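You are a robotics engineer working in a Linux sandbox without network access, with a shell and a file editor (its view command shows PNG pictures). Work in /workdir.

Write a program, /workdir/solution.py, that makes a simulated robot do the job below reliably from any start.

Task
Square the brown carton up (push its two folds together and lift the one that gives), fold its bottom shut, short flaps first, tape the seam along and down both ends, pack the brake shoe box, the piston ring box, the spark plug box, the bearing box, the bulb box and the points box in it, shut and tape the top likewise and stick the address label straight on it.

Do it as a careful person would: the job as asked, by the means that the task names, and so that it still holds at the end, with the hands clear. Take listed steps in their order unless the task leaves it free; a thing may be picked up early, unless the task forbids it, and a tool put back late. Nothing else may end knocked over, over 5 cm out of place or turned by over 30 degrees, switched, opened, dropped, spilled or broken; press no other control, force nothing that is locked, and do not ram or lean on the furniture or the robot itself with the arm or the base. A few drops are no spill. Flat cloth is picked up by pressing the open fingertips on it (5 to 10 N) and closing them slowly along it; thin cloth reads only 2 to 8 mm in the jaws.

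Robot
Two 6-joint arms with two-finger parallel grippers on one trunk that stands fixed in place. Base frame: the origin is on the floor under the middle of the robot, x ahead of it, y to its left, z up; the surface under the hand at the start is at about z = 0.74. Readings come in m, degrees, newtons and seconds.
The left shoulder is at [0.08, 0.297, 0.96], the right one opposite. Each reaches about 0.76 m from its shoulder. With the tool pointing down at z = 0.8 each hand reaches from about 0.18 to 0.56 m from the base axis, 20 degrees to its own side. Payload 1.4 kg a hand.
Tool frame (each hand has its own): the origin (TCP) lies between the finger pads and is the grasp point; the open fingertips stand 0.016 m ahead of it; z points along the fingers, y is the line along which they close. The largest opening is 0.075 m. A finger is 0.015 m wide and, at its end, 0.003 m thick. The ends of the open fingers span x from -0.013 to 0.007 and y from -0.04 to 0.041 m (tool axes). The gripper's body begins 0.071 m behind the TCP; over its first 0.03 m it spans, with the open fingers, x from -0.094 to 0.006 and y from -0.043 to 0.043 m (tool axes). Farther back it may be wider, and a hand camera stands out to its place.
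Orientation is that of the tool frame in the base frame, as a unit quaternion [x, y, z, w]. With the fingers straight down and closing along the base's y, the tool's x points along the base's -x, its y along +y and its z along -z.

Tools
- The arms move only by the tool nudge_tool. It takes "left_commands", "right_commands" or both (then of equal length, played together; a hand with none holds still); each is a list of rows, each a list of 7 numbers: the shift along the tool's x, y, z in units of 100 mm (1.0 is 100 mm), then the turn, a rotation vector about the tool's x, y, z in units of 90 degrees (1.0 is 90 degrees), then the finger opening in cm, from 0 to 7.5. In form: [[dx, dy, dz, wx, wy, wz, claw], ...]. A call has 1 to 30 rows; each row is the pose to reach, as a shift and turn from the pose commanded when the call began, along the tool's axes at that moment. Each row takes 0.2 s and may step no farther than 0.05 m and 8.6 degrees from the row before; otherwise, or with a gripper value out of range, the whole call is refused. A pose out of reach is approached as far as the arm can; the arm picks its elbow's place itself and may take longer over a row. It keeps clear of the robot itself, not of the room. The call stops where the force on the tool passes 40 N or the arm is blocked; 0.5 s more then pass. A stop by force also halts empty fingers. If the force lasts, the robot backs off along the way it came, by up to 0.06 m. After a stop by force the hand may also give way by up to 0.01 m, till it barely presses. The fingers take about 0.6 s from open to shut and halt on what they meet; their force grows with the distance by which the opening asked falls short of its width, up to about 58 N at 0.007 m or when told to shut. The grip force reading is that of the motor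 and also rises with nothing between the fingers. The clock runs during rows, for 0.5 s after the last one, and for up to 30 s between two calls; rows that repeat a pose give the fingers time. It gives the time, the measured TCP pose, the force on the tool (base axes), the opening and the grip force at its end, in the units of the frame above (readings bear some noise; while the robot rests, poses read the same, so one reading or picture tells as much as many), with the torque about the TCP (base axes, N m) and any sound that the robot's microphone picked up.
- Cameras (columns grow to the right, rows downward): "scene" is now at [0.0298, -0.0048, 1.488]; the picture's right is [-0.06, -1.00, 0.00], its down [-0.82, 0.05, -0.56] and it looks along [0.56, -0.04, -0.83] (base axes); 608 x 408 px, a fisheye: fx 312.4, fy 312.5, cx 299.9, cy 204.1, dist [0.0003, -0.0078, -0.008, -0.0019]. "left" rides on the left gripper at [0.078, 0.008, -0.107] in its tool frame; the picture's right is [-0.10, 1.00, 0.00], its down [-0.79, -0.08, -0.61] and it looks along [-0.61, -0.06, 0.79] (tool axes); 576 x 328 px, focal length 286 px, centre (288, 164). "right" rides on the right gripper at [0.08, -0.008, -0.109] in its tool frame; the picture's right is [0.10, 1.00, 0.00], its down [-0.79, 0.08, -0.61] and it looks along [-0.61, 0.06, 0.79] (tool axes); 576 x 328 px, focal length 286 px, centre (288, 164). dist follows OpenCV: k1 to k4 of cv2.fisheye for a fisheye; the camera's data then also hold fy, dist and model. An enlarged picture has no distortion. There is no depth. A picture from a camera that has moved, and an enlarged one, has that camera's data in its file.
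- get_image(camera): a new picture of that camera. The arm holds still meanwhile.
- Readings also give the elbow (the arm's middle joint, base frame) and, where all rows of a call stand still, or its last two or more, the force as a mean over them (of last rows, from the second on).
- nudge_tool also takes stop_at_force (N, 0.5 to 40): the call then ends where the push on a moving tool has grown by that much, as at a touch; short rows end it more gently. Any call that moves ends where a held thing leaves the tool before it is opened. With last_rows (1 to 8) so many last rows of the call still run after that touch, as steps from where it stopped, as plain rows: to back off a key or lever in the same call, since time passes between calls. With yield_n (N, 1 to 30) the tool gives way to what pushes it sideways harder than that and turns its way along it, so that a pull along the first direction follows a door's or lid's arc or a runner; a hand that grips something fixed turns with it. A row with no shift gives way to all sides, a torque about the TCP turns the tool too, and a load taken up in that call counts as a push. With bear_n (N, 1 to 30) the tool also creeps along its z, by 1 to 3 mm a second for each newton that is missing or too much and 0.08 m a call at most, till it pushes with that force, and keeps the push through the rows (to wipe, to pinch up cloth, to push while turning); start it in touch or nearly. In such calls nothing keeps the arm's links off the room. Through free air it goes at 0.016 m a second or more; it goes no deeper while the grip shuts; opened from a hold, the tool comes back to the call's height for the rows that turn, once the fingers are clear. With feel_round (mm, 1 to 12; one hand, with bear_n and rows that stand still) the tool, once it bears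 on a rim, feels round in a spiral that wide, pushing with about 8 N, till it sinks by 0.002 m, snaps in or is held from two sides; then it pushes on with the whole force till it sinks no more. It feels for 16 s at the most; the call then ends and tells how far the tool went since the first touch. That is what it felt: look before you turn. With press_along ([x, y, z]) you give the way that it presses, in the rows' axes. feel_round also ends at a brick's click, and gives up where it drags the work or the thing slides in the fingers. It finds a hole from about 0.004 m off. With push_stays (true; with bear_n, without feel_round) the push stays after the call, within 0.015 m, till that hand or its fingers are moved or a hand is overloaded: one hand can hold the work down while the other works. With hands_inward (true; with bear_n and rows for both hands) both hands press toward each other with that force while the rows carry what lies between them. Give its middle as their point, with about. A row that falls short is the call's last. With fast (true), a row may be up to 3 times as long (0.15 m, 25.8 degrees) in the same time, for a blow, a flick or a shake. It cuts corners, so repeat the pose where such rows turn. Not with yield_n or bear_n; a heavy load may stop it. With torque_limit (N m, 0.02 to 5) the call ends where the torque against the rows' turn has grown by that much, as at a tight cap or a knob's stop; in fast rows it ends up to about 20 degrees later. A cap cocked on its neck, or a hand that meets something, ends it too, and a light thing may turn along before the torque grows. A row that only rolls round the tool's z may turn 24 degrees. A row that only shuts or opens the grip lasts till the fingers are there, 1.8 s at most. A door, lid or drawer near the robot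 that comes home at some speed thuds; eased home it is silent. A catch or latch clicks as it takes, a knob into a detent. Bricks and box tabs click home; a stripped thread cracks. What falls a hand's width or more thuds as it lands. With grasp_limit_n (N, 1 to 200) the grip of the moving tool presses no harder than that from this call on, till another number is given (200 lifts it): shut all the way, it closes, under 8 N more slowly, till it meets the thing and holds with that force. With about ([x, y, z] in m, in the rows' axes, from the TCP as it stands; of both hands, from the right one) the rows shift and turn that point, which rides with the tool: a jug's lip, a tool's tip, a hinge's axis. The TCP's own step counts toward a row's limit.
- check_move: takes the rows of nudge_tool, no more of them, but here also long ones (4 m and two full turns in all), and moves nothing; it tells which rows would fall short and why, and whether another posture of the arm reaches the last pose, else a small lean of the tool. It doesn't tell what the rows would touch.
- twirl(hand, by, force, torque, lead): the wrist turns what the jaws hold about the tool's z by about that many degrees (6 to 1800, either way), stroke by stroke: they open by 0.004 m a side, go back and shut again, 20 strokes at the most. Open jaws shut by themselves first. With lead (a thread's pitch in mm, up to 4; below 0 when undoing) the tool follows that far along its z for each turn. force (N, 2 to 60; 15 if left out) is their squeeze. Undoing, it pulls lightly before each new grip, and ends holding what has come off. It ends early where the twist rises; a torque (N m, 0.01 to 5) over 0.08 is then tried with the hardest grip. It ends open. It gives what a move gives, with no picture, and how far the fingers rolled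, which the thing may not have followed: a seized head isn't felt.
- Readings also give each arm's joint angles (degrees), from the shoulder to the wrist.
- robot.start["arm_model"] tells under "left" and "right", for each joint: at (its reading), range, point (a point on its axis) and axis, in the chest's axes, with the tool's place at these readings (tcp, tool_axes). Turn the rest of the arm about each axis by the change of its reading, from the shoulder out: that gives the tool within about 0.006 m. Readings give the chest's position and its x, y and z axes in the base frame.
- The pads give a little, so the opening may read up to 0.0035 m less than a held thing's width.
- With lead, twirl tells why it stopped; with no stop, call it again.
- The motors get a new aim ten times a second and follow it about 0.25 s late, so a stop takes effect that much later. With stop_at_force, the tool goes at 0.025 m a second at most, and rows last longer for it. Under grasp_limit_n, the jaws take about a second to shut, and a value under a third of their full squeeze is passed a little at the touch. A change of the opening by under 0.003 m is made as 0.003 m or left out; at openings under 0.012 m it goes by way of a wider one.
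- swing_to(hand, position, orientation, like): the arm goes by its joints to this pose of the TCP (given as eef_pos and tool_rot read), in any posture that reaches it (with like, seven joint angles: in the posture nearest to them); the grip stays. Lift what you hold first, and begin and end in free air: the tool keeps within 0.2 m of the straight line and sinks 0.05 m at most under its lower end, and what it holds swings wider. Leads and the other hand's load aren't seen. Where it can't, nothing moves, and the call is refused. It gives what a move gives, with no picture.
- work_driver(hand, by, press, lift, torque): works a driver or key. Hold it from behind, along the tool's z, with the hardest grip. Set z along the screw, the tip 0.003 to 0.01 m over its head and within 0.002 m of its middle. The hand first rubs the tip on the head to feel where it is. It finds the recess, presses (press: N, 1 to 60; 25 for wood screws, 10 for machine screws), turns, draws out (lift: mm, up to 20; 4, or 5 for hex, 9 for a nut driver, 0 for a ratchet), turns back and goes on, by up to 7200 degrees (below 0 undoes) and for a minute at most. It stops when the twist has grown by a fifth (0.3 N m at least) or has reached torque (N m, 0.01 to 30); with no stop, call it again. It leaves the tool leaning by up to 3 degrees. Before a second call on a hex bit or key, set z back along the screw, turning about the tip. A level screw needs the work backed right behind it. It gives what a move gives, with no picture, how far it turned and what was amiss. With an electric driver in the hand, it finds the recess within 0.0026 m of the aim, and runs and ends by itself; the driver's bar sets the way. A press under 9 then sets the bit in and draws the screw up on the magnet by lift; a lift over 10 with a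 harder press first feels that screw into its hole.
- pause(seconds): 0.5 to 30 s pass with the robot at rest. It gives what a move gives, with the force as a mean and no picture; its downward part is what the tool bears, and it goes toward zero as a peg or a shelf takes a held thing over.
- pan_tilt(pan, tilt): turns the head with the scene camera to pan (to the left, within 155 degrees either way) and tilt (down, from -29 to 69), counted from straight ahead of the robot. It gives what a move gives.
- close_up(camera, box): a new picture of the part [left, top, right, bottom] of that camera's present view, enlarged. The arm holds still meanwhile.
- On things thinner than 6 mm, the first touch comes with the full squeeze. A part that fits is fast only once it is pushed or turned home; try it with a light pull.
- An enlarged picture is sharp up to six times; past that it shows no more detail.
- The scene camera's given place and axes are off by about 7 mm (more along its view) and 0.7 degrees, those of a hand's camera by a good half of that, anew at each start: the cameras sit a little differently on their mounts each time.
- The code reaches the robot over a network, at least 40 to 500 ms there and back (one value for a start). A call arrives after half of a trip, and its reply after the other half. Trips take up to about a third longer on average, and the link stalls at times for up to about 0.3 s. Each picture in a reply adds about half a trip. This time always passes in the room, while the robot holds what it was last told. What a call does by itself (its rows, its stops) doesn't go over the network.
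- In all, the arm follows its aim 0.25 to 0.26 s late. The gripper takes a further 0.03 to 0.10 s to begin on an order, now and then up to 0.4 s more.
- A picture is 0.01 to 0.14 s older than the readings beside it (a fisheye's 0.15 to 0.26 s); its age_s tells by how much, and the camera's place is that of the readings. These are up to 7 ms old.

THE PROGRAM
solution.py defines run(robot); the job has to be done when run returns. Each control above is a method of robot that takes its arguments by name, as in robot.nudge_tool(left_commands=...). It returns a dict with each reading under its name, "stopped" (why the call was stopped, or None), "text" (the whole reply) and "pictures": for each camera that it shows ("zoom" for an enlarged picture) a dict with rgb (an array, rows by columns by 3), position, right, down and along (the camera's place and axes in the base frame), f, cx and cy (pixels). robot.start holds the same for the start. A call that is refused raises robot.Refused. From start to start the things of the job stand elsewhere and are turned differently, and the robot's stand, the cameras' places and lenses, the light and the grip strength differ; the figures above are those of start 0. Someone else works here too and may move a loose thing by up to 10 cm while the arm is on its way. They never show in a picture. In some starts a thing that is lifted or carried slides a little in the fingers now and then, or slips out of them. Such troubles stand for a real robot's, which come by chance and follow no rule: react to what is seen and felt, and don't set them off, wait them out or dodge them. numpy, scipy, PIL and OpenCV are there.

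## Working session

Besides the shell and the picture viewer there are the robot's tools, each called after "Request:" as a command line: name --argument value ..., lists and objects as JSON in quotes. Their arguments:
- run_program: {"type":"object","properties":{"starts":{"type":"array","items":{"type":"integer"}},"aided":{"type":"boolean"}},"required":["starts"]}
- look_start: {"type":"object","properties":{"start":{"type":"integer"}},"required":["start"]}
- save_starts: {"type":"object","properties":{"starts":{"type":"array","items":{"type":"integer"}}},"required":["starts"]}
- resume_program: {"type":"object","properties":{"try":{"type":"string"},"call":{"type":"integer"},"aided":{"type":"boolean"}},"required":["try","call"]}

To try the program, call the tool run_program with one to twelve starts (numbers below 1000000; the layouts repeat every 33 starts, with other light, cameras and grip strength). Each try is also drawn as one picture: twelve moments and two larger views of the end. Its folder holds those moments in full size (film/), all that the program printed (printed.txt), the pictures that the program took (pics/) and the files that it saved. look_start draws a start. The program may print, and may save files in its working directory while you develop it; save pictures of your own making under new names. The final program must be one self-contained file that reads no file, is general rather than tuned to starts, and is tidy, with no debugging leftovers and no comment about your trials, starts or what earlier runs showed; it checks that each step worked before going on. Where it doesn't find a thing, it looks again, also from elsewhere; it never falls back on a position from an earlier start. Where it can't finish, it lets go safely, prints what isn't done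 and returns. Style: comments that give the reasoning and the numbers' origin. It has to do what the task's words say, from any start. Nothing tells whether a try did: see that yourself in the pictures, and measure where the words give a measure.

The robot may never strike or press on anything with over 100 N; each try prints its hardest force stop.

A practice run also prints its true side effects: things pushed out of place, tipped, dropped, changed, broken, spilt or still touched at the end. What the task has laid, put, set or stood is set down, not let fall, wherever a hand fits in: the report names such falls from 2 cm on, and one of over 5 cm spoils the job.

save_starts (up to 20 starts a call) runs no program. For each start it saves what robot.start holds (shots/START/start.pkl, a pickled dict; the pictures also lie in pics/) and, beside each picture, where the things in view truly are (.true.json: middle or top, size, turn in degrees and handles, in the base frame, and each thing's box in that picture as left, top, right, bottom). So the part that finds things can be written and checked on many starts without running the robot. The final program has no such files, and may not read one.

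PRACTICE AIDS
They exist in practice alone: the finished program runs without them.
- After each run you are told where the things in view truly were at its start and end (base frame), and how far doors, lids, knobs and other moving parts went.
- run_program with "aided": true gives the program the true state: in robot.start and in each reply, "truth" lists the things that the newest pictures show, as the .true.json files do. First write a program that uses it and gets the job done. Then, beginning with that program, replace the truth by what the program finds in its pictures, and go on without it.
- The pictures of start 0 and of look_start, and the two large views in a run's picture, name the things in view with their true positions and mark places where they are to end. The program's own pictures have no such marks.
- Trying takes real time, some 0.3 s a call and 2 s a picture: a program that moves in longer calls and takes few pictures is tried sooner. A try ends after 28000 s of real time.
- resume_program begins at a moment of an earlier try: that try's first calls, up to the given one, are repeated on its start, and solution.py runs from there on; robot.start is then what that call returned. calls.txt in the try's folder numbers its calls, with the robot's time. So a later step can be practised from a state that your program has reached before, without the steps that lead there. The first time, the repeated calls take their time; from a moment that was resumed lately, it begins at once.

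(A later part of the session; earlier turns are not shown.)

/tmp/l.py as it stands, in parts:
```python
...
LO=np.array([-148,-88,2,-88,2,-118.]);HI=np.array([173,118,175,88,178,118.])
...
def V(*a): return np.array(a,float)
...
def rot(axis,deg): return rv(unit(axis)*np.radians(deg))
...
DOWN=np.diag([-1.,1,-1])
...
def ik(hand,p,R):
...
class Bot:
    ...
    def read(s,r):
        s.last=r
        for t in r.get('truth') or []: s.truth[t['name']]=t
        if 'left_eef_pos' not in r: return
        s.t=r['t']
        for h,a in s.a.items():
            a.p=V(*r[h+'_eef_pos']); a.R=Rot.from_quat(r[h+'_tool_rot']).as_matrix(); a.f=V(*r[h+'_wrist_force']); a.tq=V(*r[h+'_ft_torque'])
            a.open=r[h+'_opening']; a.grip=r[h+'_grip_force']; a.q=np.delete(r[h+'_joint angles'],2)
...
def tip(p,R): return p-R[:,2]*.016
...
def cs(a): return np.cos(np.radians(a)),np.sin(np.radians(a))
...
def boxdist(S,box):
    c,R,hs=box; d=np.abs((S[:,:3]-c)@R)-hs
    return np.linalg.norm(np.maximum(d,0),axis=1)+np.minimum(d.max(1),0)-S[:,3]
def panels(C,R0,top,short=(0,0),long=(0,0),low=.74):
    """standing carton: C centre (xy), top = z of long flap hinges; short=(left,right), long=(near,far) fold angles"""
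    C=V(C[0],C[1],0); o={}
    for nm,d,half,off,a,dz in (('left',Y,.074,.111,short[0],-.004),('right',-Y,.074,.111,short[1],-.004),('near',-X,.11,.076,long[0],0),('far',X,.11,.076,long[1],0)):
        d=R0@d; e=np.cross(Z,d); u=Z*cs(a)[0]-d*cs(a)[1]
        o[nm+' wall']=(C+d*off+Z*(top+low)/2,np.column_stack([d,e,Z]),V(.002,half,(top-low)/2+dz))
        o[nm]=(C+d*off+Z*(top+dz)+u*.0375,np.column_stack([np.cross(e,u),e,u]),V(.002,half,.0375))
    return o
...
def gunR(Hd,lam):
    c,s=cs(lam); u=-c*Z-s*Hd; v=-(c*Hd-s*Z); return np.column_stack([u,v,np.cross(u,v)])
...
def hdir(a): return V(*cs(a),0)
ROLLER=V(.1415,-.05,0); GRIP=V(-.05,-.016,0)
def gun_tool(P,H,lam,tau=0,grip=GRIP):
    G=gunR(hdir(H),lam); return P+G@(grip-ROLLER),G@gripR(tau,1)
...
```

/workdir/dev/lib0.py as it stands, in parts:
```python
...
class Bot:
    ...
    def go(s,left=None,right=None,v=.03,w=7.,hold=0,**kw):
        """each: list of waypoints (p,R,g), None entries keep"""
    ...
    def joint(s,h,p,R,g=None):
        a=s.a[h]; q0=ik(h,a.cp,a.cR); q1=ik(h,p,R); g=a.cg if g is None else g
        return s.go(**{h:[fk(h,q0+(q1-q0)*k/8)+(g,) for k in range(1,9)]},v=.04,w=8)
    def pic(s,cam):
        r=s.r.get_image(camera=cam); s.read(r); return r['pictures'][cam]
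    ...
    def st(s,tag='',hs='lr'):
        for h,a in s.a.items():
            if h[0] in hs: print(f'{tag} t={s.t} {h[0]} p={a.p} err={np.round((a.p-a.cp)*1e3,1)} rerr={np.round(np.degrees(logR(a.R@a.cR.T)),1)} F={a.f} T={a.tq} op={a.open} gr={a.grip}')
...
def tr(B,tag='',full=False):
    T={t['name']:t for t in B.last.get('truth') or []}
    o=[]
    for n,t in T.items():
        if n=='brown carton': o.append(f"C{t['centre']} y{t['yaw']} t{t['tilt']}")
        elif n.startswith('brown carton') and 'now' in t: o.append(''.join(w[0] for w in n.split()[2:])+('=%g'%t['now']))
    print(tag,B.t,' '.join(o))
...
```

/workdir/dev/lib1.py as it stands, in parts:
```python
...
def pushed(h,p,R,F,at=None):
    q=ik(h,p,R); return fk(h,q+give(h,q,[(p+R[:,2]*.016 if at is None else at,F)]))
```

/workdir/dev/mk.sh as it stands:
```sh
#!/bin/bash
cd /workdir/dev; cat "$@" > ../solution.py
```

View /workdir/v/m.png

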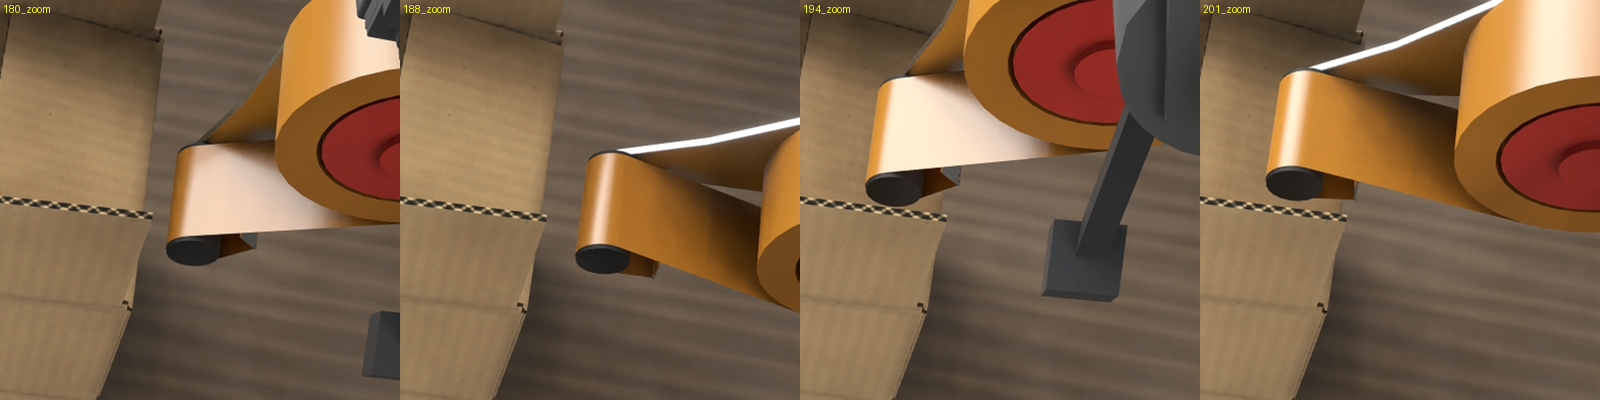

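```bash
cd /workdir/dev; cat > geo.py <<'E'
import math
def ikf(hand,p,R):
    """fast ik, also returns joint points"""
    s=1 if hand=='left' else -1
    W=p+R@WR; dx=W[0]-.06; dy=W[1]-.3*s; a=math.atan2(dy,dx); ca,sa=math.cos(a),math.sin(a)
    Rl=np.array([[ca,sa,0],[-sa,ca,0],[0,0,1]])@R
    q4=math.acos(max(-1,min(1,-s*Rl[1,2]))); pit=math.atan2(Rl[0,2],Rl[2,2]); e0,e1=math.sin(pit),math.cos(pit)
    w0=math.hypot(dx,dy)-.02-.074*e0; w1=W[2]-.96-.074*e1
    c=(w0*w0+w1*w1-.264**2-.25224**2)/(2*.264*.25224); over=max(0,c-1); el=math.acos(max(-1,min(1,c)))
    q1=math.atan2(w0,w1)-math.atan2(.25224*math.sin(el),.264+.25224*math.cos(el)); q2=el+.24017-over*3
    q3=(pit-q1-q2+math.pi)%(2*math.pi)-math.pi
    xl=np.array([e1,0,-e0]); q5=-s*math.atan2(-xl@Rl[:,1],xl@Rl[:,0])
    q=np.degrees([-s*a,q1,q2,q3,q4,q5]); r=V(ca,sa,0); S=V(.06,.3*s,.96)+r*.02
    E=S+.264*(r*math.sin(q1)+Z*math.cos(q1)); e=r*e0+Z*e1
    return q,(S,E,W-.074*e,W,np.cross(V(-sa,ca,0),e))
WR=V(-.044,0,-.1663)
def _hand(o):
    S=[]
    for z,xb,t in ((.016,-.006,.003),(.004,-.015,.004),(-.008,-.025,.006),(-.02,-.035,.01),(-.033,-.048,.014),(-.045,-.07,.019),(-.056,-.094,.023)):
        for x in np.linspace(xb,.006,3):
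            for sg in (1,-1): S+=[(x,sg*(o/2+t),z,0)]
    for x in (-.094,-.044,.006):
        for y in (-1,0,1): S+=[(x,y*max(.043,o/2+.026),-.066,0),(x,y*.043,-.095,0)]
    S+=[(-.044,0,-.08,.03)]+[(-.044,0,z,.03) for z in (-.11,-.135)]+[(.086,0,-.122,.018),(.05,0,-.124,.007),(.02,0,-.124,.007)]
    return np.array(S)
_H={}
def body(h,p,R,o=0.):
    if o not in _H: _H[o]=_hand(o)
    S=_H[o].copy(); S[:,:3]=p+S[:,:3]@R.T
    q,(Sh,E,F,W,b)=ikf(h,p,R)
    A=[(*W,.035),(*(W-b*.05),.035),(*F,.047)]+[(*(F+(E-F)*t),.045) for t in (.2,.4,.6,.8,1)]+[(*(E+(Sh-E)*t),.05) for t in (.2,.4,.6,.8,1)]
    return np.vstack([S,A]),min(np.min(np.minimum(q-LO,HI-q)),q[2]-14)
from scipy.spatial.distance import cdist
def gap(A,B): return (cdist(A[:,:3],B[:,:3])-A[:,3:]-B[:,3]).min()
GUN=np.array([(u,-.016,0,.017) for u in np.linspace(-.14,-.04,6)]+[(.037+.03*cs(a)[0],.009+.03*cs(a)[1],0,.03) for a in range(0,360,45)]+[(.1415,-.05,w,.012) for w in (-.016,0,.016)]+[(.11,-.025,w,.018) for w in (-.012,.012)])
def gunbody(P,G):
    S=GUN.copy(); S[:,:3]=P+(S[:,:3]-ROLLER)@G.T; return S
def obsgap(S,obs): return min(boxdist(S,b).min() for b in obs.values())
def ypr(a,b,c):
    """azimuth the tool points to, tilt from down, roll"""
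    return rot(Z,a)@rot(Y,-b)@DOWN@rot(Z,c)
def search(f,lo,hi,n=600,iters=6,seed=0,x0=None):
    rng=np.random.default_rng(seed); lo=np.array(lo,float);hi=np.array(hi,float)
    P=rng.uniform(lo,hi,(n,len(lo)))
    if x0 is not None: P[0]=x0
    F=np.array([f(x) for x in P])
    for it in range(iters):
        k=np.argsort(-F)[:12]; P=P[k];F=F[k]
        N=np.clip(P[rng.integers(0,6 if it>2 else 12,n//4)]+rng.normal(0,1,(n//4,len(lo)))*(hi-lo)*.1*.65**it,lo,hi)
        P=np.vstack([P,N]);F=np.r_[F,[f(x) for x in N]]
    k=np.argsort(-F)[:3]; return P[k],F[k]
E
cat > t1.py <<'E'
for f in ('lib0','lib1','geo'): exec(open(f'/workdir/dev/{f}.py').read())
for h in ('left','right'):
    p=V(.4,.1,.9);R=ypr(20,40,30); print(ik(h,p,R),ikf(h,p,R)[0])
WS=[(V(x,y,0),top) for x in (.34,.48) for y in (-.1,.03) for top in (.917,.85)]
def lf(C,R0,top,s,a,r,off=0):
    d=R0[:,0]*s; u=Z*cs(a)[0]-d*cs(a)[1]; n=Z*cs(a)[1]+d*cs(a)[0]
    return C+d*.076+R0[:,1]*off+Z*top+u*r+n*.004
R0=rot(Z,40)
for h,s in (('left',1),('right',-1)):
  for ang in (0,45,88):
    def f(x,det=False):
        R=ypr(*x); o=[]
        for C,top in WS:
            S,m=body(h,tip(lf(C,R0,top,s,ang,.05),R),R)
            if m<-10 and not det: return m/15-1
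            obs=panels(C,R0,top,(85,85),(ang,ang))
            # keep to own half
            n=R0@rot(Z,HALF)@X*s; half=((S[12:,:3]-C)@n-S[12:,3]).min()
            o.append((m/15,obsgap(S[18:],obs)/.008,half/.015))
        o=np.min(o,0); return o if det else min(o)+.05*sum(np.minimum(o,2))
    HALF=15
    P,F=search(f,(-180,0,-180),(180,100,180),400,5); print(h,ang,np.round(P[0]),f(P[0],True),np.round(P[1]))
E
time python3 t1.py
```

```text
[ 42.0097  19.0633 105.3056  34.1362 124.583   25.2466] [ 42.0097  19.0633 105.3055  34.1363 124.583   25.2466]
[ 52.1104  32.512   87.4603  24.6248 109.979   55.6751] [ 52.1104  32.512   87.4603  24.6248 109.979   55.6751]
left 0 [ -4. 100. 105.] [-2.5383 -4.5423 -6.1114] [ -6. 100. 109.]
left 45 [-54.  98. -79.] [-2.727   0.0957 -4.0921] [-54.  99. -69.]
left 88 [ -42.   84. -110.] [-2.1812 -3.9649 -4.2306] [ -43.   84. -100.]
right 0 [44. 35. 26.] [2.1169 2.1114 2.7646] [49. 36. 33.]
right 45 [62. 31. 93.] [2.6018 3.1602 2.7631] [52. 27. 87.]
right 88 [ 66.  36. 105.] [2.3053 2.4508 2.2767] [ 66.  36. 106.]
real	0m9.411s
user	0m9.385s
sys	0m0.066s
```

```bash
cd /workdir/dev; cat > t1.py <<'E'
for f in ('lib0','lib1','geo'): exec(open(f'/workdir/dev/{f}.py').read())
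WS=[(V(x,y,0),top) for x in (.35,.47) for y in (0,.07) for top in (.917,.85)]
def lf(C,R0,top,s,a,r,off=0):
    d=R0[:,0]*s; u=Z*cs(a)[0]-d*cs(a)[1]; n=Z*cs(a)[1]+d*cs(a)[0]
    return C+d*.076+R0[:,1]*off+Z*top+u*r+n*.004
for yaw in (30,45,60):
 R0=rot(Z,yaw)
 for off in (0,.05):
  h,s='left',1
  for ang in (0,45,88):
    def f(x,det=False):
        R=ypr(*x); o=[]
        for C,top in WS:
            S,m=body(h,tip(lf(C,R0,top,s,ang,.05,off),R),R)
            if m<-10 and not det: return m/15-2
            obs=panels(C,R0,top,(85,85),(ang,ang))
            o.append((m/15,obsgap(S[18:],obs)/.008))
        o=np.min(o,0); return o if det else min(o)+.05*sum(np.minimum(o,2))
    P,F=search(f,(-130,0,-180),(20,100,180),500,5); print(yaw,off,h,ang,np.round(P[0]),f(P[0],True).round(1),np.round(P[1]))
E
time python3 t1.py
```

```text
30 0 left 0 [15. 59. 59.] [2.3 2.3] [12. 60. 54.]
30 0 left 45 [-80.  52. -59.] [2.5 2.5] [-79.  51. -57.]
30 0 left 88 [-25.  34.  12.] [3.3 3.3] [-24.  34.  13.]
30 0.05 left 0 [15. 59. 54.] [2.3 2.3] [15. 59. 51.]
30 0.05 left 45 [-73.  44. -60.] [2.5 2.4] [-74.  46. -59.]
30 0.05 left 88 [ 2. 34. 39.] [3.1 3.1] [ 1. 34. 49.]
45 0 left 0 [20. 60. 38.] [2.1 2.1] [20. 60. 39.]
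45 0 left 45 [-73.  48. -67.] [2.9 2.9] [-73.  49. -61.]
45 0 left 88 [-27.  33.  16.] [3.3 3.4] [-31.  32.  12.]
45 0.05 left 0 [20. 60. 39.] [2.1 2.1] [20. 60. 35.]
45 0.05 left 45 [-72.  47. -62.] [2.9 2.9] [-70.  46. -65.]
45 0.05 left 88 [-0. 32. 41.] [3.  3.2] [ 1. 33. 58.]
60 0 left 0 [ -78.   54. -122.] [2.4 2.4] [ -78.   54. -121.]
60 0 left 45 [-68.  47. -62.] [3.2 3.3] [-68.  46. -71.]
60 0 left 88 [-17.  33.  30.] [3.2 3.3] [-24.  32.  10.]
60 0.05 left 0 [ -78.   52. -120.] [2.4 2.3] [ -78.   53. -118.]
60 0.05 left 45 [-61.  37. -39.] [2.9 2.9] [-60.  36. -49.]
60 0.05 left 88 [-4. 31. 34.] [3.  3.4] [-3. 31. 42.]
real	0m54.277s
user	0m54.243s
sys	0m0.047s
```

```bash
cd /workdir/dev; cat >> geo.py <<'E'
def slab(C,R0,top,d,half,off,a,dz=0):
    """flap as a thick slab lying inward of its outer face"""
    d=R0@d; e=np.cross(Z,d); u=Z*cs(a)[0]-d*cs(a)[1]; n=np.cross(e,u)
    return C+d*off+Z*(top+dz)+u*.0375-n*.028,np.column_stack([n,e,u]),V(.03,half,.0375)
def flap_pt(C,R0,top,d,off,a,r,along=0):
    e=R0@np.cross(Z,d); d=R0@d; u=Z*cs(a)[0]-d*cs(a)[1]; n=Z*cs(a)[1]+d*cs(a)[0]
    return C+d*off+e*along+Z*top+u*r+n*.004
def block(C,R0,top): return (C+Z*(top+.74)/2,R0,V(.077,.112,(top-.74)/2))
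E
cat > t1.py <<'E'
for f in ('lib0','lib1','geo'): exec(open(f'/workdir/dev/{f}.py').read())
import sys
WS=[(V(x,y,0),top) for x,y,top in ((.35,0,.917),(.35,.07,.85),(.47,0,.917),(.47,0,.85),(.47,.07,.917),(.35,.07,.917))]
for yaw in eval(sys.argv[1]):
 R0=rot(Z,yaw)
 for h,s in (('left',1),('right',-1)):
    def f(x,det=False):
        o=[]
        for t in (0,.5,1):
          R=ypr(*(x[:3]+t*x[3:])); ang=88*t
          for C,top in WS:
            S,m=body(h,tip(flap_pt(C,R0,top,X*s,.076,ang,.05),R),R)
            if m<-5 and not det: return m/15-5
            obs={0:slab(C,R0,top,X*s,.11,.076,ang),1:slab(C,R0,top,-X*s,.11,.076,ang),2:block(C,R0,top)}
            n=rot(Z,yaw+25)@X*s; half=((S[12:,:3]-C)@n-S[12:,3]).min()
            o.append((m/15,obsgap(S[18:],obs)/.008,half/.015))
        o=np.min(o,0); return o if det else min(o)+.05*sum(np.minimum(o,2))-np.abs(x[3:]).sum()*.001
    lo,hi=((-130,30,-160,-30,-40,-50),(-30,100,60,50,10,80)) if s>0 else ((0,20,-60,-30,-40,-50),(100,100,140,40,10,80))
    P,F=search(f,lo,hi,500,8); print(yaw,h,np.round(P[0]),f(P[0],True).round(1))
E
python3 t1.py 35,45 & python3 t1.py 55,65; wait
```

```text
35 left [-77.  60. -93.  -4.   0.  -7.] [ 2.   0.9 -3.2]
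35 right [42. 50. 32.  3. -3. 37.] [2.5 2.4 2.4]
45 left [ -83.   60. -111.    3.  -19.   29.] [1.9 2.  1.9]
45 right [42. 42. 72. 20.  5.  8.] [2.6 2.5 2.5]
55 left [ -78.   57. -112.   -6.  -13.    9.] [2.2 2.2 2.2]
55 right [54. 44. 80. 23.  4.  8.] [2.5 2.5 2.5]
65 left [ -76.   52. -117.    1.   -3.   25.] [2.5 2.4 2.4]
65 right [ 83.  44. 124.   3.   3. -38.] [2.6 2.5 2.5]
```

```bash
cd /workdir/dev; cat > t2.py <<'E'
for f in ('lib0','lib1','geo'): exec(open(f'/workdir/dev/{f}.py').read())
import sys
WS=[(V(x,y,0),top) for x in (.35,.47) for y in (0,.07) for top in (.917,.85)]
PATH=[(-.14,-.05,0),(-.123,0,0),(-.11,.012,0),(0,.012,10),(.06,.012,30),(.11,.012,45),(.123,-.01,52),(.123,-.055,52),(.14,-.07,25)]
for H in (125,135,145):
  for tau in (0,10,20,30):
    M=np.array([[body('right',*gun_tool(C+hdir(H)*a+Z*(top+h),H,l,tau))[1] for a,h,l in PATH] for C,top in WS])
    print(H,tau,M.min(0).astype(int),M.min(1).astype(int))
E
python3 t2.py
```

```text
125 0 [22 27 29 30 40 34 31 26 25] [31 22 31 26 39 28 45 33]
125 10 [29 36 38 39 38 27 23 23 34] [23 23 24 24 38 38 36 36]
125 20 [39 46 48 50 35 19 -2 18 33] [18 18 -2 19 31 31  8 29]
125 30 [ 49  50  47  45  13 -66 -90 -66  24] [ -1  18 -90 -56  26  26 -66 -34]
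135 0 [26 35 35 29 35 34 27 18 21] [32 18 39 27 33 19 41 29]
135 10 [38 43 44 38 44 34 30 30 42] [30 30 30 30 46 35 44 44]
135 20 [47 54 55 48 44 29 24 24 41] [24 24 24 24 38 38 37 37]
135 30 [48 33 30 48 43 22  8 21 41] [21 21  8 21 32 32 28 31]
145 0 [29 41 43 29 28 31 22 10 17] [27 10 33 20 28 11 34 21]
145 10 [42 44 45 38 36 42 36 27 32] [36 30 38 38 42 27 49 36]
145 20 [46 39 39 48 47 36 29 29 42] [29 29 31 31 46 45 39 45]
145 30 [ 23 -10 -12  48  51  32  25  25  48] [ 25  25  26  26  15  39 -12  38]
```

```bash
cd /workdir/dev; cat > t2.py <<'E'
for f in ('lib0','lib1','geo'): exec(open(f'/workdir/dev/{f}.py').read())
import sys
WS=[(V(x,y,0),top) for x in (.35,.47) for y in (0,.07) for top in (.917,.85)]
PATH=[(-.14,-.05,0),(-.123,0,0),(-.11,.012,0),(0,.012,10),(.06,.012,25),(.11,.012,45),(.123,-.01,52),(.123,-.055,52),(.14,-.07,25)]
H=135;tau=12;A=hdir(H);Bv=hdir(45);R0=rot(Z,45)
RB=[[np.vstack([body('right',*gun_tool(C+A*a+Z*(top+h),H,l,tau),.022)[0],gunbody(C+A*a+Z*(top+h),gunR(A,l))]) for a,h,l in PATH] for C,top in WS]
if sys.argv[1]=='1':
 for az in (-60,-45,-30):
  for be in (35,45,55,65):
    R=ypr(az,be,0); o=[]
    for (C,top),rb in zip(WS,RB):
        S,m=body('left',tip(C+A*.07+Z*top,R),R,.075); o.append((m,obsgap(S[12:],{0:block(C,R0,top)})*1e3,*[gap(S,r)*1e3 for r in rb[:5]]))
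    print(az,be,np.min(o,0).astype(int))
else:
  for a2,b2 in ((-.07,.055),(0,.055),(.06,.055)):
    def f(x,det=False):
        R=ypr(*x); o=[]
        for (C,top),rb in zip(WS,RB):
            S,m=body('left',tip(C+A*a2+Bv*b2+Z*top,R),R)
            if m<-5 and not det: return m/15-5
            o.append((m/15,obsgap(S[18:],{0:block(C,R0,top)})/.008,min(gap(S[12:],r) for r in rb[3:])/.015))
        o=np.min(o,0); return o if det else min(o)+.05*sum(np.minimum(o,2))
    P,F=search(f,(-130,10,-160),(0,85,100),300,6); print(a2,b2,np.round(P[0]),f(P[0],True).round(1),np.round(P[1]))
E
python3 t2.py 1 & python3 t2.py 2; wait
```

```text
-60 35 [ 31  16 173 148 136  22 -40]
-60 45 [ 22  12 192 167 155  42 -24]
-60 55 [ 13   8 192 168 155  48 -22]
-60 65 [  4   4 193 169 156  49  -2]
-45 35 [ 29  16 169 162 149  20 -41]
-45 45 [ 19  12 188 178 165  42 -29]
-45 55 [  8   8 203 179 166  59 -22]
-45 65 [ -1   4 204 180 167  60  -3]
-30 35 [ 29  16 156 148 136  22 -40]
-30 45 [ 18  12 173 167 155  42 -29]
-30 55 [  8   8 192 168 155  48 -22]
-30 65 [ -1   4 193 169 156  49  -2]
-0.07 0.055 [-30.  46.  88.] [ 2.   2.2 -2.8] [-29.  46.  85.]
0 0.055 [-30.  46.  13.] [ 2.2  2.4 -2.4] [-30.  46.  10.]
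0.06 0.055 [-75.  68.  -6.] [ 1.6  1.  -2.2] [-74.  70.  -4.]
```

```bash
cd /workdir/dev; cat > t2.py <<'E'
for f in ('lib0','lib1','geo'): exec(open(f'/workdir/dev/{f}.py').read())
import sys
WS=[(V(x,y,0),top) for x in (.35,.47) for y in (0,.07) for top in (.917,.85)]
PATH=[(0,.012,5),(.06,.012,10),(.11,.012,35),(.123,-.01,48),(.123,-.05,48),(.14,-.07,25)]
for H in eval(sys.argv[1]):
  tau=15;A=hdir(H);Bv=hdir(H-90);R0=rot(Z,H-90)
  RB=[[np.vstack([body('right',*gun_tool(C+A*a+Z*(top+h),H,l,tau),.022)[0],gunbody(C+A*a+Z*(top+h),gunR(A,l))]) for a,h,l in PATH] for C,top in WS]
  print(H,'right margins',np.array([[body('right',*gun_tool(C+A*a+Z*(top+h),H,l,tau))[1] for a,h,l in [(-.14,-.05,0)]+PATH] for C,top in WS]).min(0).astype(int))
  for a2,b2 in ((-.05,.06),(.02,.06),(.08,.06)):
    def f(x,det=False):
        R=ypr(*x); o=[]
        for (C,top),rb in zip(WS,RB):
            S,m=body('left',tip(C+A*a2+Bv*b2+Z*top,R),R)
            if m<-5 and not det: return m/15-5
            o.append((m/15,obsgap(S[18:],{0:block(C,R0,top)})/.008,min(gap(S[12:],r) for r in rb)/.015))
        if det: return np.array(o).T
        o=np.min(o,0); return min(o)+.05*sum(np.minimum(o,2))
    P,F=search(f,(-130,10,-160),(30,85,130),300,6); d=f(P[0],True); print(H,a2,b2,np.round(P[0]),d.min(1).round(1),(d[2]*15).astype(int))
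E
python3 t2.py 135,145 >/tmp/a & python3 t2.py 155,165; wait; cat /tmp/a
```

```text
155 right margins [35 47 40 37 34 31 26]
155 -0.05 0.06 [ -84.   59. -140.] [2.  2.2 2. ] [51 51 45 38 51 51 30 29]
155 0.02 0.06 [-74.  61. -29.] [2.2 2.1 2.1] [46 46 30 31 46 46 33 38]
155 0.08 0.06 [ -85.   49. -118.] [2.4 2.5 2.5] [40 40 36 36 40 40 38 40]
165 right margins [-16  38  41  28  22  17  17]
165 -0.05 0.06 [-69.  42. -49.] [2.8 2.7 2.7] [40 40 40 40 40 40 40 40]
165 0.02 0.06 [-73.  40. -59.] [2.9 2.8 2.9] [42 42 42 42 42 42 42 42]
165 0.08 0.06 [-81.  38. -83.] [2.6 2.9 2.7] [40 40 40 40 40 40 40 40]
135 right margins [42 43 45 37 28 28 41]
135 -0.05 0.06 [-41.  36. -43.] [ 3.2  2.8 -2.7] [-22 -17 -40 -40 -40 -38 -39 -31]
135 0.02 0.06 [-36.  47. -95.] [ 1.5  2.  -2.3] [-25 -25 -33 -35 -28 -25 -33 -34]
135 0.08 0.06 [-37.  38. -96.] [ 1.4  2.7 -2. ] [-29 -29 -29 -29 -29 -29 -29 -29]
145 right margins [44 44 42 46 35 35 37]
145 -0.05 0.06 [ -95.   81. -160.] [ 0.2  1.4 -0.5] [53 46  9 -6 34 25 14  0]
145 0.02 0.06 [ -92.   85. -126.] [-0.1  0.9 -0.1] [51 50 17  0 37 38 18 -1]
145 0.08 0.06 [ -88.   83. -160.] [0.4 1.  0.4] [47 47 25  6 47 47 12  8]
```

```bash
cd /workdir/dev; cat > t1.py <<'E'
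for f in ('lib0','lib1','geo'): exec(open(f'/workdir/dev/{f}.py').read())
import sys
WS=[(V(x,y,0),top) for x,y,top in ((.35,0,.917),(.35,.07,.85),(.47,0,.917),(.47,0,.85),(.47,.07,.917),(.35,.07,.917))]
for yaw in eval(sys.argv[1]):
 R0=rot(Z,yaw)
 for h,s in (('left',1),('right',-1)):
  for ang in (0,50,95,137):
    def f(x,det=False):
          o=[];R=ypr(*x)
          for C,top in WS:
            S,m=body(h,tip(flap_pt(C,R0,top-.004,Y*s,.111,ang,.052),R),R)
            if m<-5 and not det: return m/15-5
            pn=panels(C,R0,top)
            obs={0:slab(C,R0,top,Y*s,.074,.111,ang,-.004),1:slab(C,R0,top,-Y*s,.074,.111,ang,-.004),2:pn['near'],3:pn['far'],4:pn['left wall'],5:pn['right wall']}
            n=rot(Z,yaw*.6)@Y*s; half=((S[12:,:3]-C)@n-S[12:,3]).min()
            o.append((m/15,obsgap(S[18:],obs)/.008,half/.015))
          o=np.min(o,0); return o if det else min(o)+.05*sum(np.minimum(o,2))
    lo,hi=((-130,0,-180),(30,90,180)) if s>0 else ((-30,0,-180),(140,90,180))
    P,F=search(f,lo,hi,400,6); print(yaw,h,ang,np.round(P[0]),f(P[0],True).round(1))
E
python3 t1.py 65, >/tmp/a & python3 t1.py 30,; wait; cat /tmp/a
```

```text
30 left 0 [-78.  52. -30.] [2.5 2.5 7.3]
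30 left 50 [-44.  28. -44.] [2.8 3.9 3.1]
30 left 95 [-23.  30. -31.] [2.3 2.3 2.4]
30 left 137 [-26.   9. -59.] [2.  0.8 1.8]
30 right 0 [ 78.  54. 118.] [2.5 2.5 7.6]
30 right 50 [67. 45. 57.] [3.3 3.3 5.2]
30 right 95 [62. 33. 43.] [2.6 2.6 3.2]
30 right 137 [42. 34. 16.] [3.8 1.  2.7]
65 left 0 [-19.  35.  37.] [2.3 2.3 3.8]
65 left 50 [-25.  25. -52.] [2.7 3.2 2.8]
65 left 95 [ -2.  34. -31.] [2.3 2.4 2.3]
65 left 137 [-53.  28. -21.] [2.2 0.9 0.9]
65 right 0 [87. 73. 99.] [ 1.2  1.1 -4.3]
65 right 50 [ 92.  60. 139.] [ 1.9  0.5 -4.4]
65 right 95 [94. 65. 87.] [ 1.6  0.7 -4.4]
65 right 137 [80. 65. 55.] [ 2.1 -1.2 -4.4]
```

```bash
cd /workdir/dev; cat > t1.py <<'E'
for f in ('lib0','lib1','geo'): exec(open(f'/workdir/dev/{f}.py').read())
import sys
WS=[(V(x,y,0),top) for x,y,top in ((.35,0,.917),(.35,.07,.85),(.47,0,.917),(.47,0,.85),(.47,.07,.917),(.35,.07,.917),(.35,0,.85))]
for h,s in eval(sys.argv[1]):
  for y0 in (0,20):
    def f(x,det=False):
        o=[]
        for t in (0,.5,1):
          R=ypr(*(x[:3]+t*x[3:])); R0=rot(Z,y0+(68-y0)*t)
          for C,top in WS:
            S,m=body(h,tip(C+R0@V(.08,.075,0)*s+Z*(top-.03),R),R)
            if m<-5 and not det: return m/15-5
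            o.append((m/15,obsgap(S[18:],{0:block(C,R0,top+.075)})/.008,(S[18:,2]-S[18:,3]).min()/.02-.79/.02))
        o=np.min(o,0); return o if det else min(o)+.05*sum(np.minimum(o,2))-np.abs(x[3:]).sum()*.001
    lo,hi=((-140,30,-180,-30,-40,-50),(-30,100,60,70,30,80)) if s>0 else ((0,20,-60,-30,-40,-50),(100,100,140,80,30,80))
    P,F=search(f,lo,hi,500,8); print(y0,h,np.round(P[0]),f(P[0],True).round(1))
E
python3 t1.py "[('left',1)]" & python3 t1.py "[('right',-1)]"; wait
```

```text
0 left [ -88.   66. -105.   -5.   -5.    1.] [ 0.7 -0.1  0.1]
20 left [ -89.   61. -100.   -5.  -22.    3.] [0.9 0.9 1. ]
0 right [  0.  51.  39.  40. -12.   9.] [1.1 1.2 2.2]
20 right [ 0. 45. 45. 40. -3. 11.] [1.4 1.4 2.4]
```

```bash
cd /workdir/dev; cat > h1.py <<'E'
HS=(('left',1),('right',-1))
def lerp(a,b,t): return np.array(a,float)+(np.array(b,float)-a)*t
def turn_short(B,C,y0,C1,y1,top):
    def pose(s,t,half,F=0,up=0):
        R0=rot(Z,y0+(y1-y0)*t); R=rot(Z,(y0+(y1-y0)*t)*.5)@rot(Y,-25)@rot(X,-s*50)@DOWN@rot(Z,s*-20); h='left' if s>0 else 'right'
        return pushed(h,tip(lerp(C,C1,t)+R0[:,1]*s*half+Z*(top-.035+up),R),R,-R0[:,1]*s*F)+(0,)
    B.go(**{h:[pose(s,0,.16,up=.04),pose(s,0,.13)] for h,s in HS})
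    B.go(**{h:[pose(s,0,.113),pose(s,0,.113,3),pose(s,.5,.113,3),pose(s,1,.113,3),pose(s,1,.113,3),pose(s,1,.135)] for h,s in HS},v=.008,w=3)
    B.go(**{h:pose(s,1,.17,up=.08) for h,s in HS})
def turn_long(B,C,y0,C1,y1,top):
    def pose(s,t,half,up=0):
        y=y0+(y1-y0)*t; R0=rot(Z,y); k=(y-20)/48
        R=ypr(*(lerp((-89,61,-100),(-90,45,-97),k) if s>0 else lerp((0,45,45),(45,42,56),k)))
        return tip(lerp(C,C1,t)+R0@V(half,.08,0)*s+Z*(top-.03+up),R),R,0
    def pre(s):
        p,R,g=pose(s,0,.105,.06); return p+rot(Z,y0)[:,1]*s*.08,R,g
    for h,s in HS: B.joint(h,*pre(s))
    B.go(**{h:pose(s,0,.105) for h,s in HS})
    B.go(**{h:[pose(s,t,.078) for t in np.linspace(0,1,5)] for h,s in HS},v=.008,w=3,hold=2)
    B.go(**{h:[pose(s,1,.11),pose(s,1,.125,.07)] for h,s in HS})
def long_flaps(B,C,R0,top):
    def pose(s,a,out=0):
        k=np.clip(a/88,0,1); R=ypr(*(lerp((-76,52,-117),(-75,49,-92),k) if s>0 else lerp((83,44,124),(86,47,86),k)))
        return tip(flap_pt(C,R0,top,X*s,.076,a,.05)+out,R),R,0
    for h,s in HS: B.joint(h,*pose(s,0,R0[:,0]*s*.05))
    B.go(**{h:[pose(s,a) for a in np.linspace(-10,110,9)] for h,s in HS},v=.012,hold=25); B.pic('scene'); tr(B,'held'); B.st()
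    B.go(**{h:[pose(s,a) for a in (80,50,20)]+[pose(s,20,R0[:,0]*s*.05+Z*.04)] for h,s in HS},v=.02); B.pic('scene'); tr(B,'free')
def state(B):
    B.pic('scene'); T=B.truth['brown carton inside']; R0=rot(Z,T['yaw']+90); tr(B); print(T)
    return V(*T['top'][:2],0),T['yaw']+90,R0
def run(robot):
    B=Bot(robot); top=.917; C,y,R0=state(B); W=V(.41,.03,0)
    turn_short(B,C,y,W,27,top); C,y,R0=state(B)
    turn_long(B,C,y,W,66,top); C,y,R0=state(B)
    long_flaps(B,C,R0,top); state(B)
E
./mk.sh lib0.py lib1.py geo.py h1.py
```

```text
(no output)
```

Request:
resume_program --try "015_start6" --call 62 --aided true

```text
start 6: the program ran to its end; ended at 180 s after 19 calls; force stops 0; side effects: none; picture: runs/022_start6/film.png
truly, at the start (base frame, m): brown carton middle [0.428, 0.005, 0.742], turned -90.0 degrees; brake shoe box middle [0.633, 0.356, 0.758], turned 139.0 degrees; brown carton inside top [0.383, 0.005, 0.818], turned -90.0 degrees; piston ring box middle [0.319, 0.185, 0.749], turned -45.0 degrees; spark plug box middle [0.647, 0.238, 0.753], turned -120.0 degrees; bearing box middle [0.596, -0.023, 0.751], turned -162.0 degrees; bulb box middle [0.289, 0.289, 0.759], turned -14.0 degrees; points box middle [0.382, 0.402, 0.752], turned -140.0 degrees; address label middle [0.543, -0.475, 0.815], turned -90.0 degrees; brown carton back bottom flap middle [0.339, -0.145, 0.751], turned to 0.0 degrees (shut 90.0, open 0.0); brown carton front bottom flap middle [0.339, 0.005, 0.742], turned to 0.0 degrees (shut 90.0, open 0.0); brown carton left bottom flap middle [0.343, 0.04, 0.748], turned to 0.0 degrees (shut 90.0, open 0.0); brown carton left wall middle [0.428, 0.04, 0.748], turned to 2.0 degrees (shut 90.0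, open 0.0); brown carton back wall middle [0.428, -0.145, 0.751], turned to 178.0 degrees (shut 90.0, open 0.0); brown carton left top flap middle [0.513, 0.04, 0.748], turned to 0.0 degrees (shut 90.0, open 0.0); brown carton front top flap middle [0.517, 0.005, 0.742], turned to 0.0 degrees (shut 90.0, open 0.0)
truly, at the end (base frame, m): brown carton middle [0.367, -0.038, 0.866], turned -30.0 degrees; brake shoe box middle [0.633, 0.356, 0.758], turned 139.0 degrees; brown carton inside top [0.406, 0.028, 0.911], turned -30.0 degrees; piston ring box middle [0.318, 0.215, 0.749], turned -48.0 degrees; spark plug box middle [0.647, 0.238, 0.753], turned -120.0 degrees; bulb box middle [0.289, 0.289, 0.759], turned -14.0 degrees; points box middle [0.382, 0.402, 0.752], turned -140.0 degrees; address label middle [0.543, -0.475, 0.815], turned -90.0 degrees; brown carton front bottom flap middle [0.369, -0.034, 0.955], turned to 6.3 degrees (shut 90.0, open 0.0); brown carton back bottom flap middle [0.447, 0.092, 0.955], turned to 1.4 degrees (shut 90.0, open 0.0); brown carton back wall middle [0.447, 0.093, 0.866], turned to 91.3 degrees (shut 90.0, open 0.0); brown carton left bottom flap middle [0.343, 0.064, 0.919], turned to 81.1 degrees (shut 90.0, open 0.0); brown carton right bottom flap middle [0.472, -0.009, 0.92], turned to 79.2 degrees (shut 90.0, open 0.0); brown carton left wall middle [0.311, 0.084, 0.866], turned to 88.7 degrees (shut 90.0, open 0.0); brown carton right wall middle [0.504, -0.029, 0.866], turned to 88.7 degrees (shut 90.0, open 0.0); brown carton back top flap middle [0.447, 0.093, 0.778], turned to 0.8 degrees (shut 90.0, open 0.0)
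truly, parts that move: brown carton back bottom flap turns from 90 (shut) to 0 (open) degrees: 0 at the start, -0.1 to 13.4 on the way, 1.4 at the end; brown carton front bottom flap turns from 90 (shut) to 0 (open) degrees: 0 at the start, 0 to 17.1 on the way, 6.3 at the end; brown carton left bottom flap turns from 90 (shut) to 0 (open) degrees: 0 at the start, 0 to 83.6 on the way, 81.1 at the end; brown carton left wall turns from 90 (shut) to 0 (open) degrees: 2 at the start, 2 to 89.6 on the way, 88.7 at the end; brown carton back wall turns from 90 (shut) to 0 (open) degrees: 178 at the start, 90.4 to 178 on the way, 91.3 at the end; brown carton left top flap turns from 90 (shut) to 0 (open) degrees: 0 at the start, 0 to 1.2 on the way, 1.2 at the end; brown carton front top flap turns from 90 (shut) to 0 (open) degrees: 0 at the start, -2.9 to 0.2 on the way, -2.9 at the end; brown carton right bottom flap turns from 90 (shut) to 0 (open) degrees: 79.5 at the start, 79.2 to 79.7 on the way, 79.2 at the end
 138.8 C[0.31, 0.052, 0.866] y-89.0 t90 rbf=79.5 lbf=83.6 rw=87.4 lw=87.4 fbf=0.5 bbf=-0.1 ltf=1.2
{'name': 'brown carton inside', 'top': [0.387, 0.053, 0.911], 'size': [0.208, 0.138], 'yaw': -89.0}
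 147.1 C[0.339, -0.002, 0.866] y-64.0 t90 rbf=79.4 lbf=83.6 lw=87.4 rw=87.4 bbf=-0.1 fbf=0.5 ltf=1.2
{'name': 'brown carton inside', 'top': [0.408, 0.032, 0.911], 'size': [0.208, 0.138], 'yaw': -64.0}
 160.8 C[0.376, -0.038, 0.866] y-24.0 t90 fbf=0.5 bbf=-0.1 bw=92.6 lbf=83.5 rbf=79.4 lw=87.4 rw=87.4 btf=0.4
{'name': 'brown carton inside', 'top': [0.407, 0.032, 0.911], 'size': [0.208, 0.138], 'yaw': -24.0}
held 176.1 C[0.373, -0.014, 0.866] y-34.0 t90 bbf=13.4 fbf=17.1 bw=90.4 rbf=79.7 lbf=81.5 rw=89.6 ftf=-2.9
 t=176.1 l p=[0.4807 0.1015 0.9454] err=[65.6 32.6 31.2] rerr=[  2.4 -12.6   8.3] F=[ 5.5 11.8  6.7] T=[-0.04  0.03  0.02] op=0.0 gr=45.6
 t=176.1 r p=[ 0.3707 -0.0249  0.9315] err=[-24.2 -20.   16.9] rerr=[-1.6  6.6  0.1] F=[ -7.8 -12.3   9.8] T=[-0.08 -0.36 -0.37] op=0.0 gr=45.7
free 179.1 C[0.367, -0.038, 0.866] y-30.0 t90 fbf=6.3 bbf=1.4 bw=91.3 lbf=81.1 rbf=79.2 lw=88.7 rw=88.7
 179.1 C[0.367, -0.038, 0.866] y-30.0 t90 fbf=6.3 bbf=1.4 bw=91.3 lbf=81.1 rbf=79.2 lw=88.7 rw=88.7
{'name': 'brown carton inside', 'top': [0.406, 0.028, 0.911], 'size': [0.208, 0.138], 'yaw': -30.0}
```

```bash
cd /workdir; cat > dev/crop.py <<'E'
import sys
from PIL import Image,ImageDraw
b=eval(sys.argv[1]); cols=int(sys.argv[2]); w=int(sys.argv[3]); fs=sys.argv[4:]
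h=int(w*(b[3]-b[1])/(b[2]-b[0])); M=Image.new('RGB',(w*min(cols,len(fs)),h*((len(fs)-1)//cols+1))); d=ImageDraw.Draw(M)
for i,f in enumerate(fs):
    M.paste(Image.open(f).convert('RGB').crop(b).resize((w,h),Image.LANCZOS),(i%cols*w,i//cols*h)); d.text((i%cols*w+2,i//cols*h+2),f.split('/')[-1][:-4],fill=(255,255,0))
M.save('/workdir/v/m.png')
E
python3 dev/crop.py 190,20,450,230 3 400 $(ls runs/022_start6/pics/*scene.png | tail -6)
```

```text
(no output)
```

View /workdir/v/m.png

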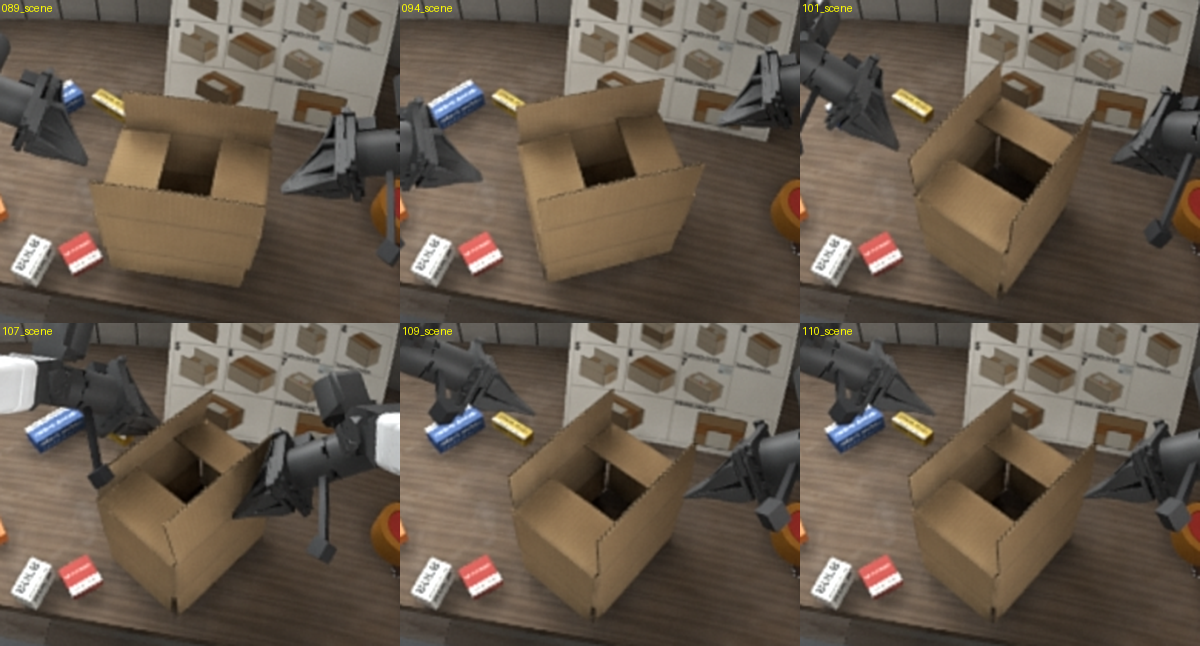

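```bash
cd /workdir/dev; sed -n '63,70p' ../runs/022_start6/calls.txt; python3 - <<'E'
s=open('h1.py').read(); open('h1.py','w').write(s[:s.index('def run(')])
E
cat > h2.py <<'E'
SF={1:[(-70,52,-35),(-44,30,-44),(-25,25,-40),(-26,9,-55)],-1:[(70,52,90),(67,42,57),(62,33,43),(45,28,20)]}
def sf_pose(C,R0,top,s,a,F=0,r=.052):
    R=ypr(*[np.interp(a,[0,50,95,137],c) for c in zip(*SF[s])]); h='left' if s>0 else 'right'
    d=R0[:,1]*s; n=Z*cs(a)[1]+d*cs(a)[0]
    return pushed(h,tip(flap_pt(C,R0,top-.004,Y*s,.111,a,r),R),R,-n*F)+(0,)
def run(robot):
    B=Bot(robot); top=.917; C,y,R0=state(B)
    def arc(A,F=0,**k): B.go(**{h:[sf_pose(C,R0,top,s,a,F) for a in A] for h,s in HS},**k)
    for h,s in HS: B.joint(h,*sf_pose(C,R0,top,s,40))
    for amax,F,T in ((137,3,5),(137,3,20),(150,4,3),(150,4,20)):
        arc(np.linspace(70,amax,6),F,v=.02); B.read(robot.pause(seconds=T)); B.pic('scene'); tr(B,(amax,F,T)); B.st()
        arc(np.linspace(amax,55,6),v=.02); tr(B,'back')
    B.read(robot.pause(seconds=30)); tr(B,'30s')
E
./mk.sh lib0.py lib1.py geo.py h1.py h2.py
```

```text
63 139.1 s get_image
64 140.8 s nudge_tool
65 145.8 s nudge_tool
66 147.1 s nudge_tool
67 147.3 s get_image
68 149.7 s nudge_tool
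69 153.2 s nudge_tool
70 154.7 s nudge_tool
```

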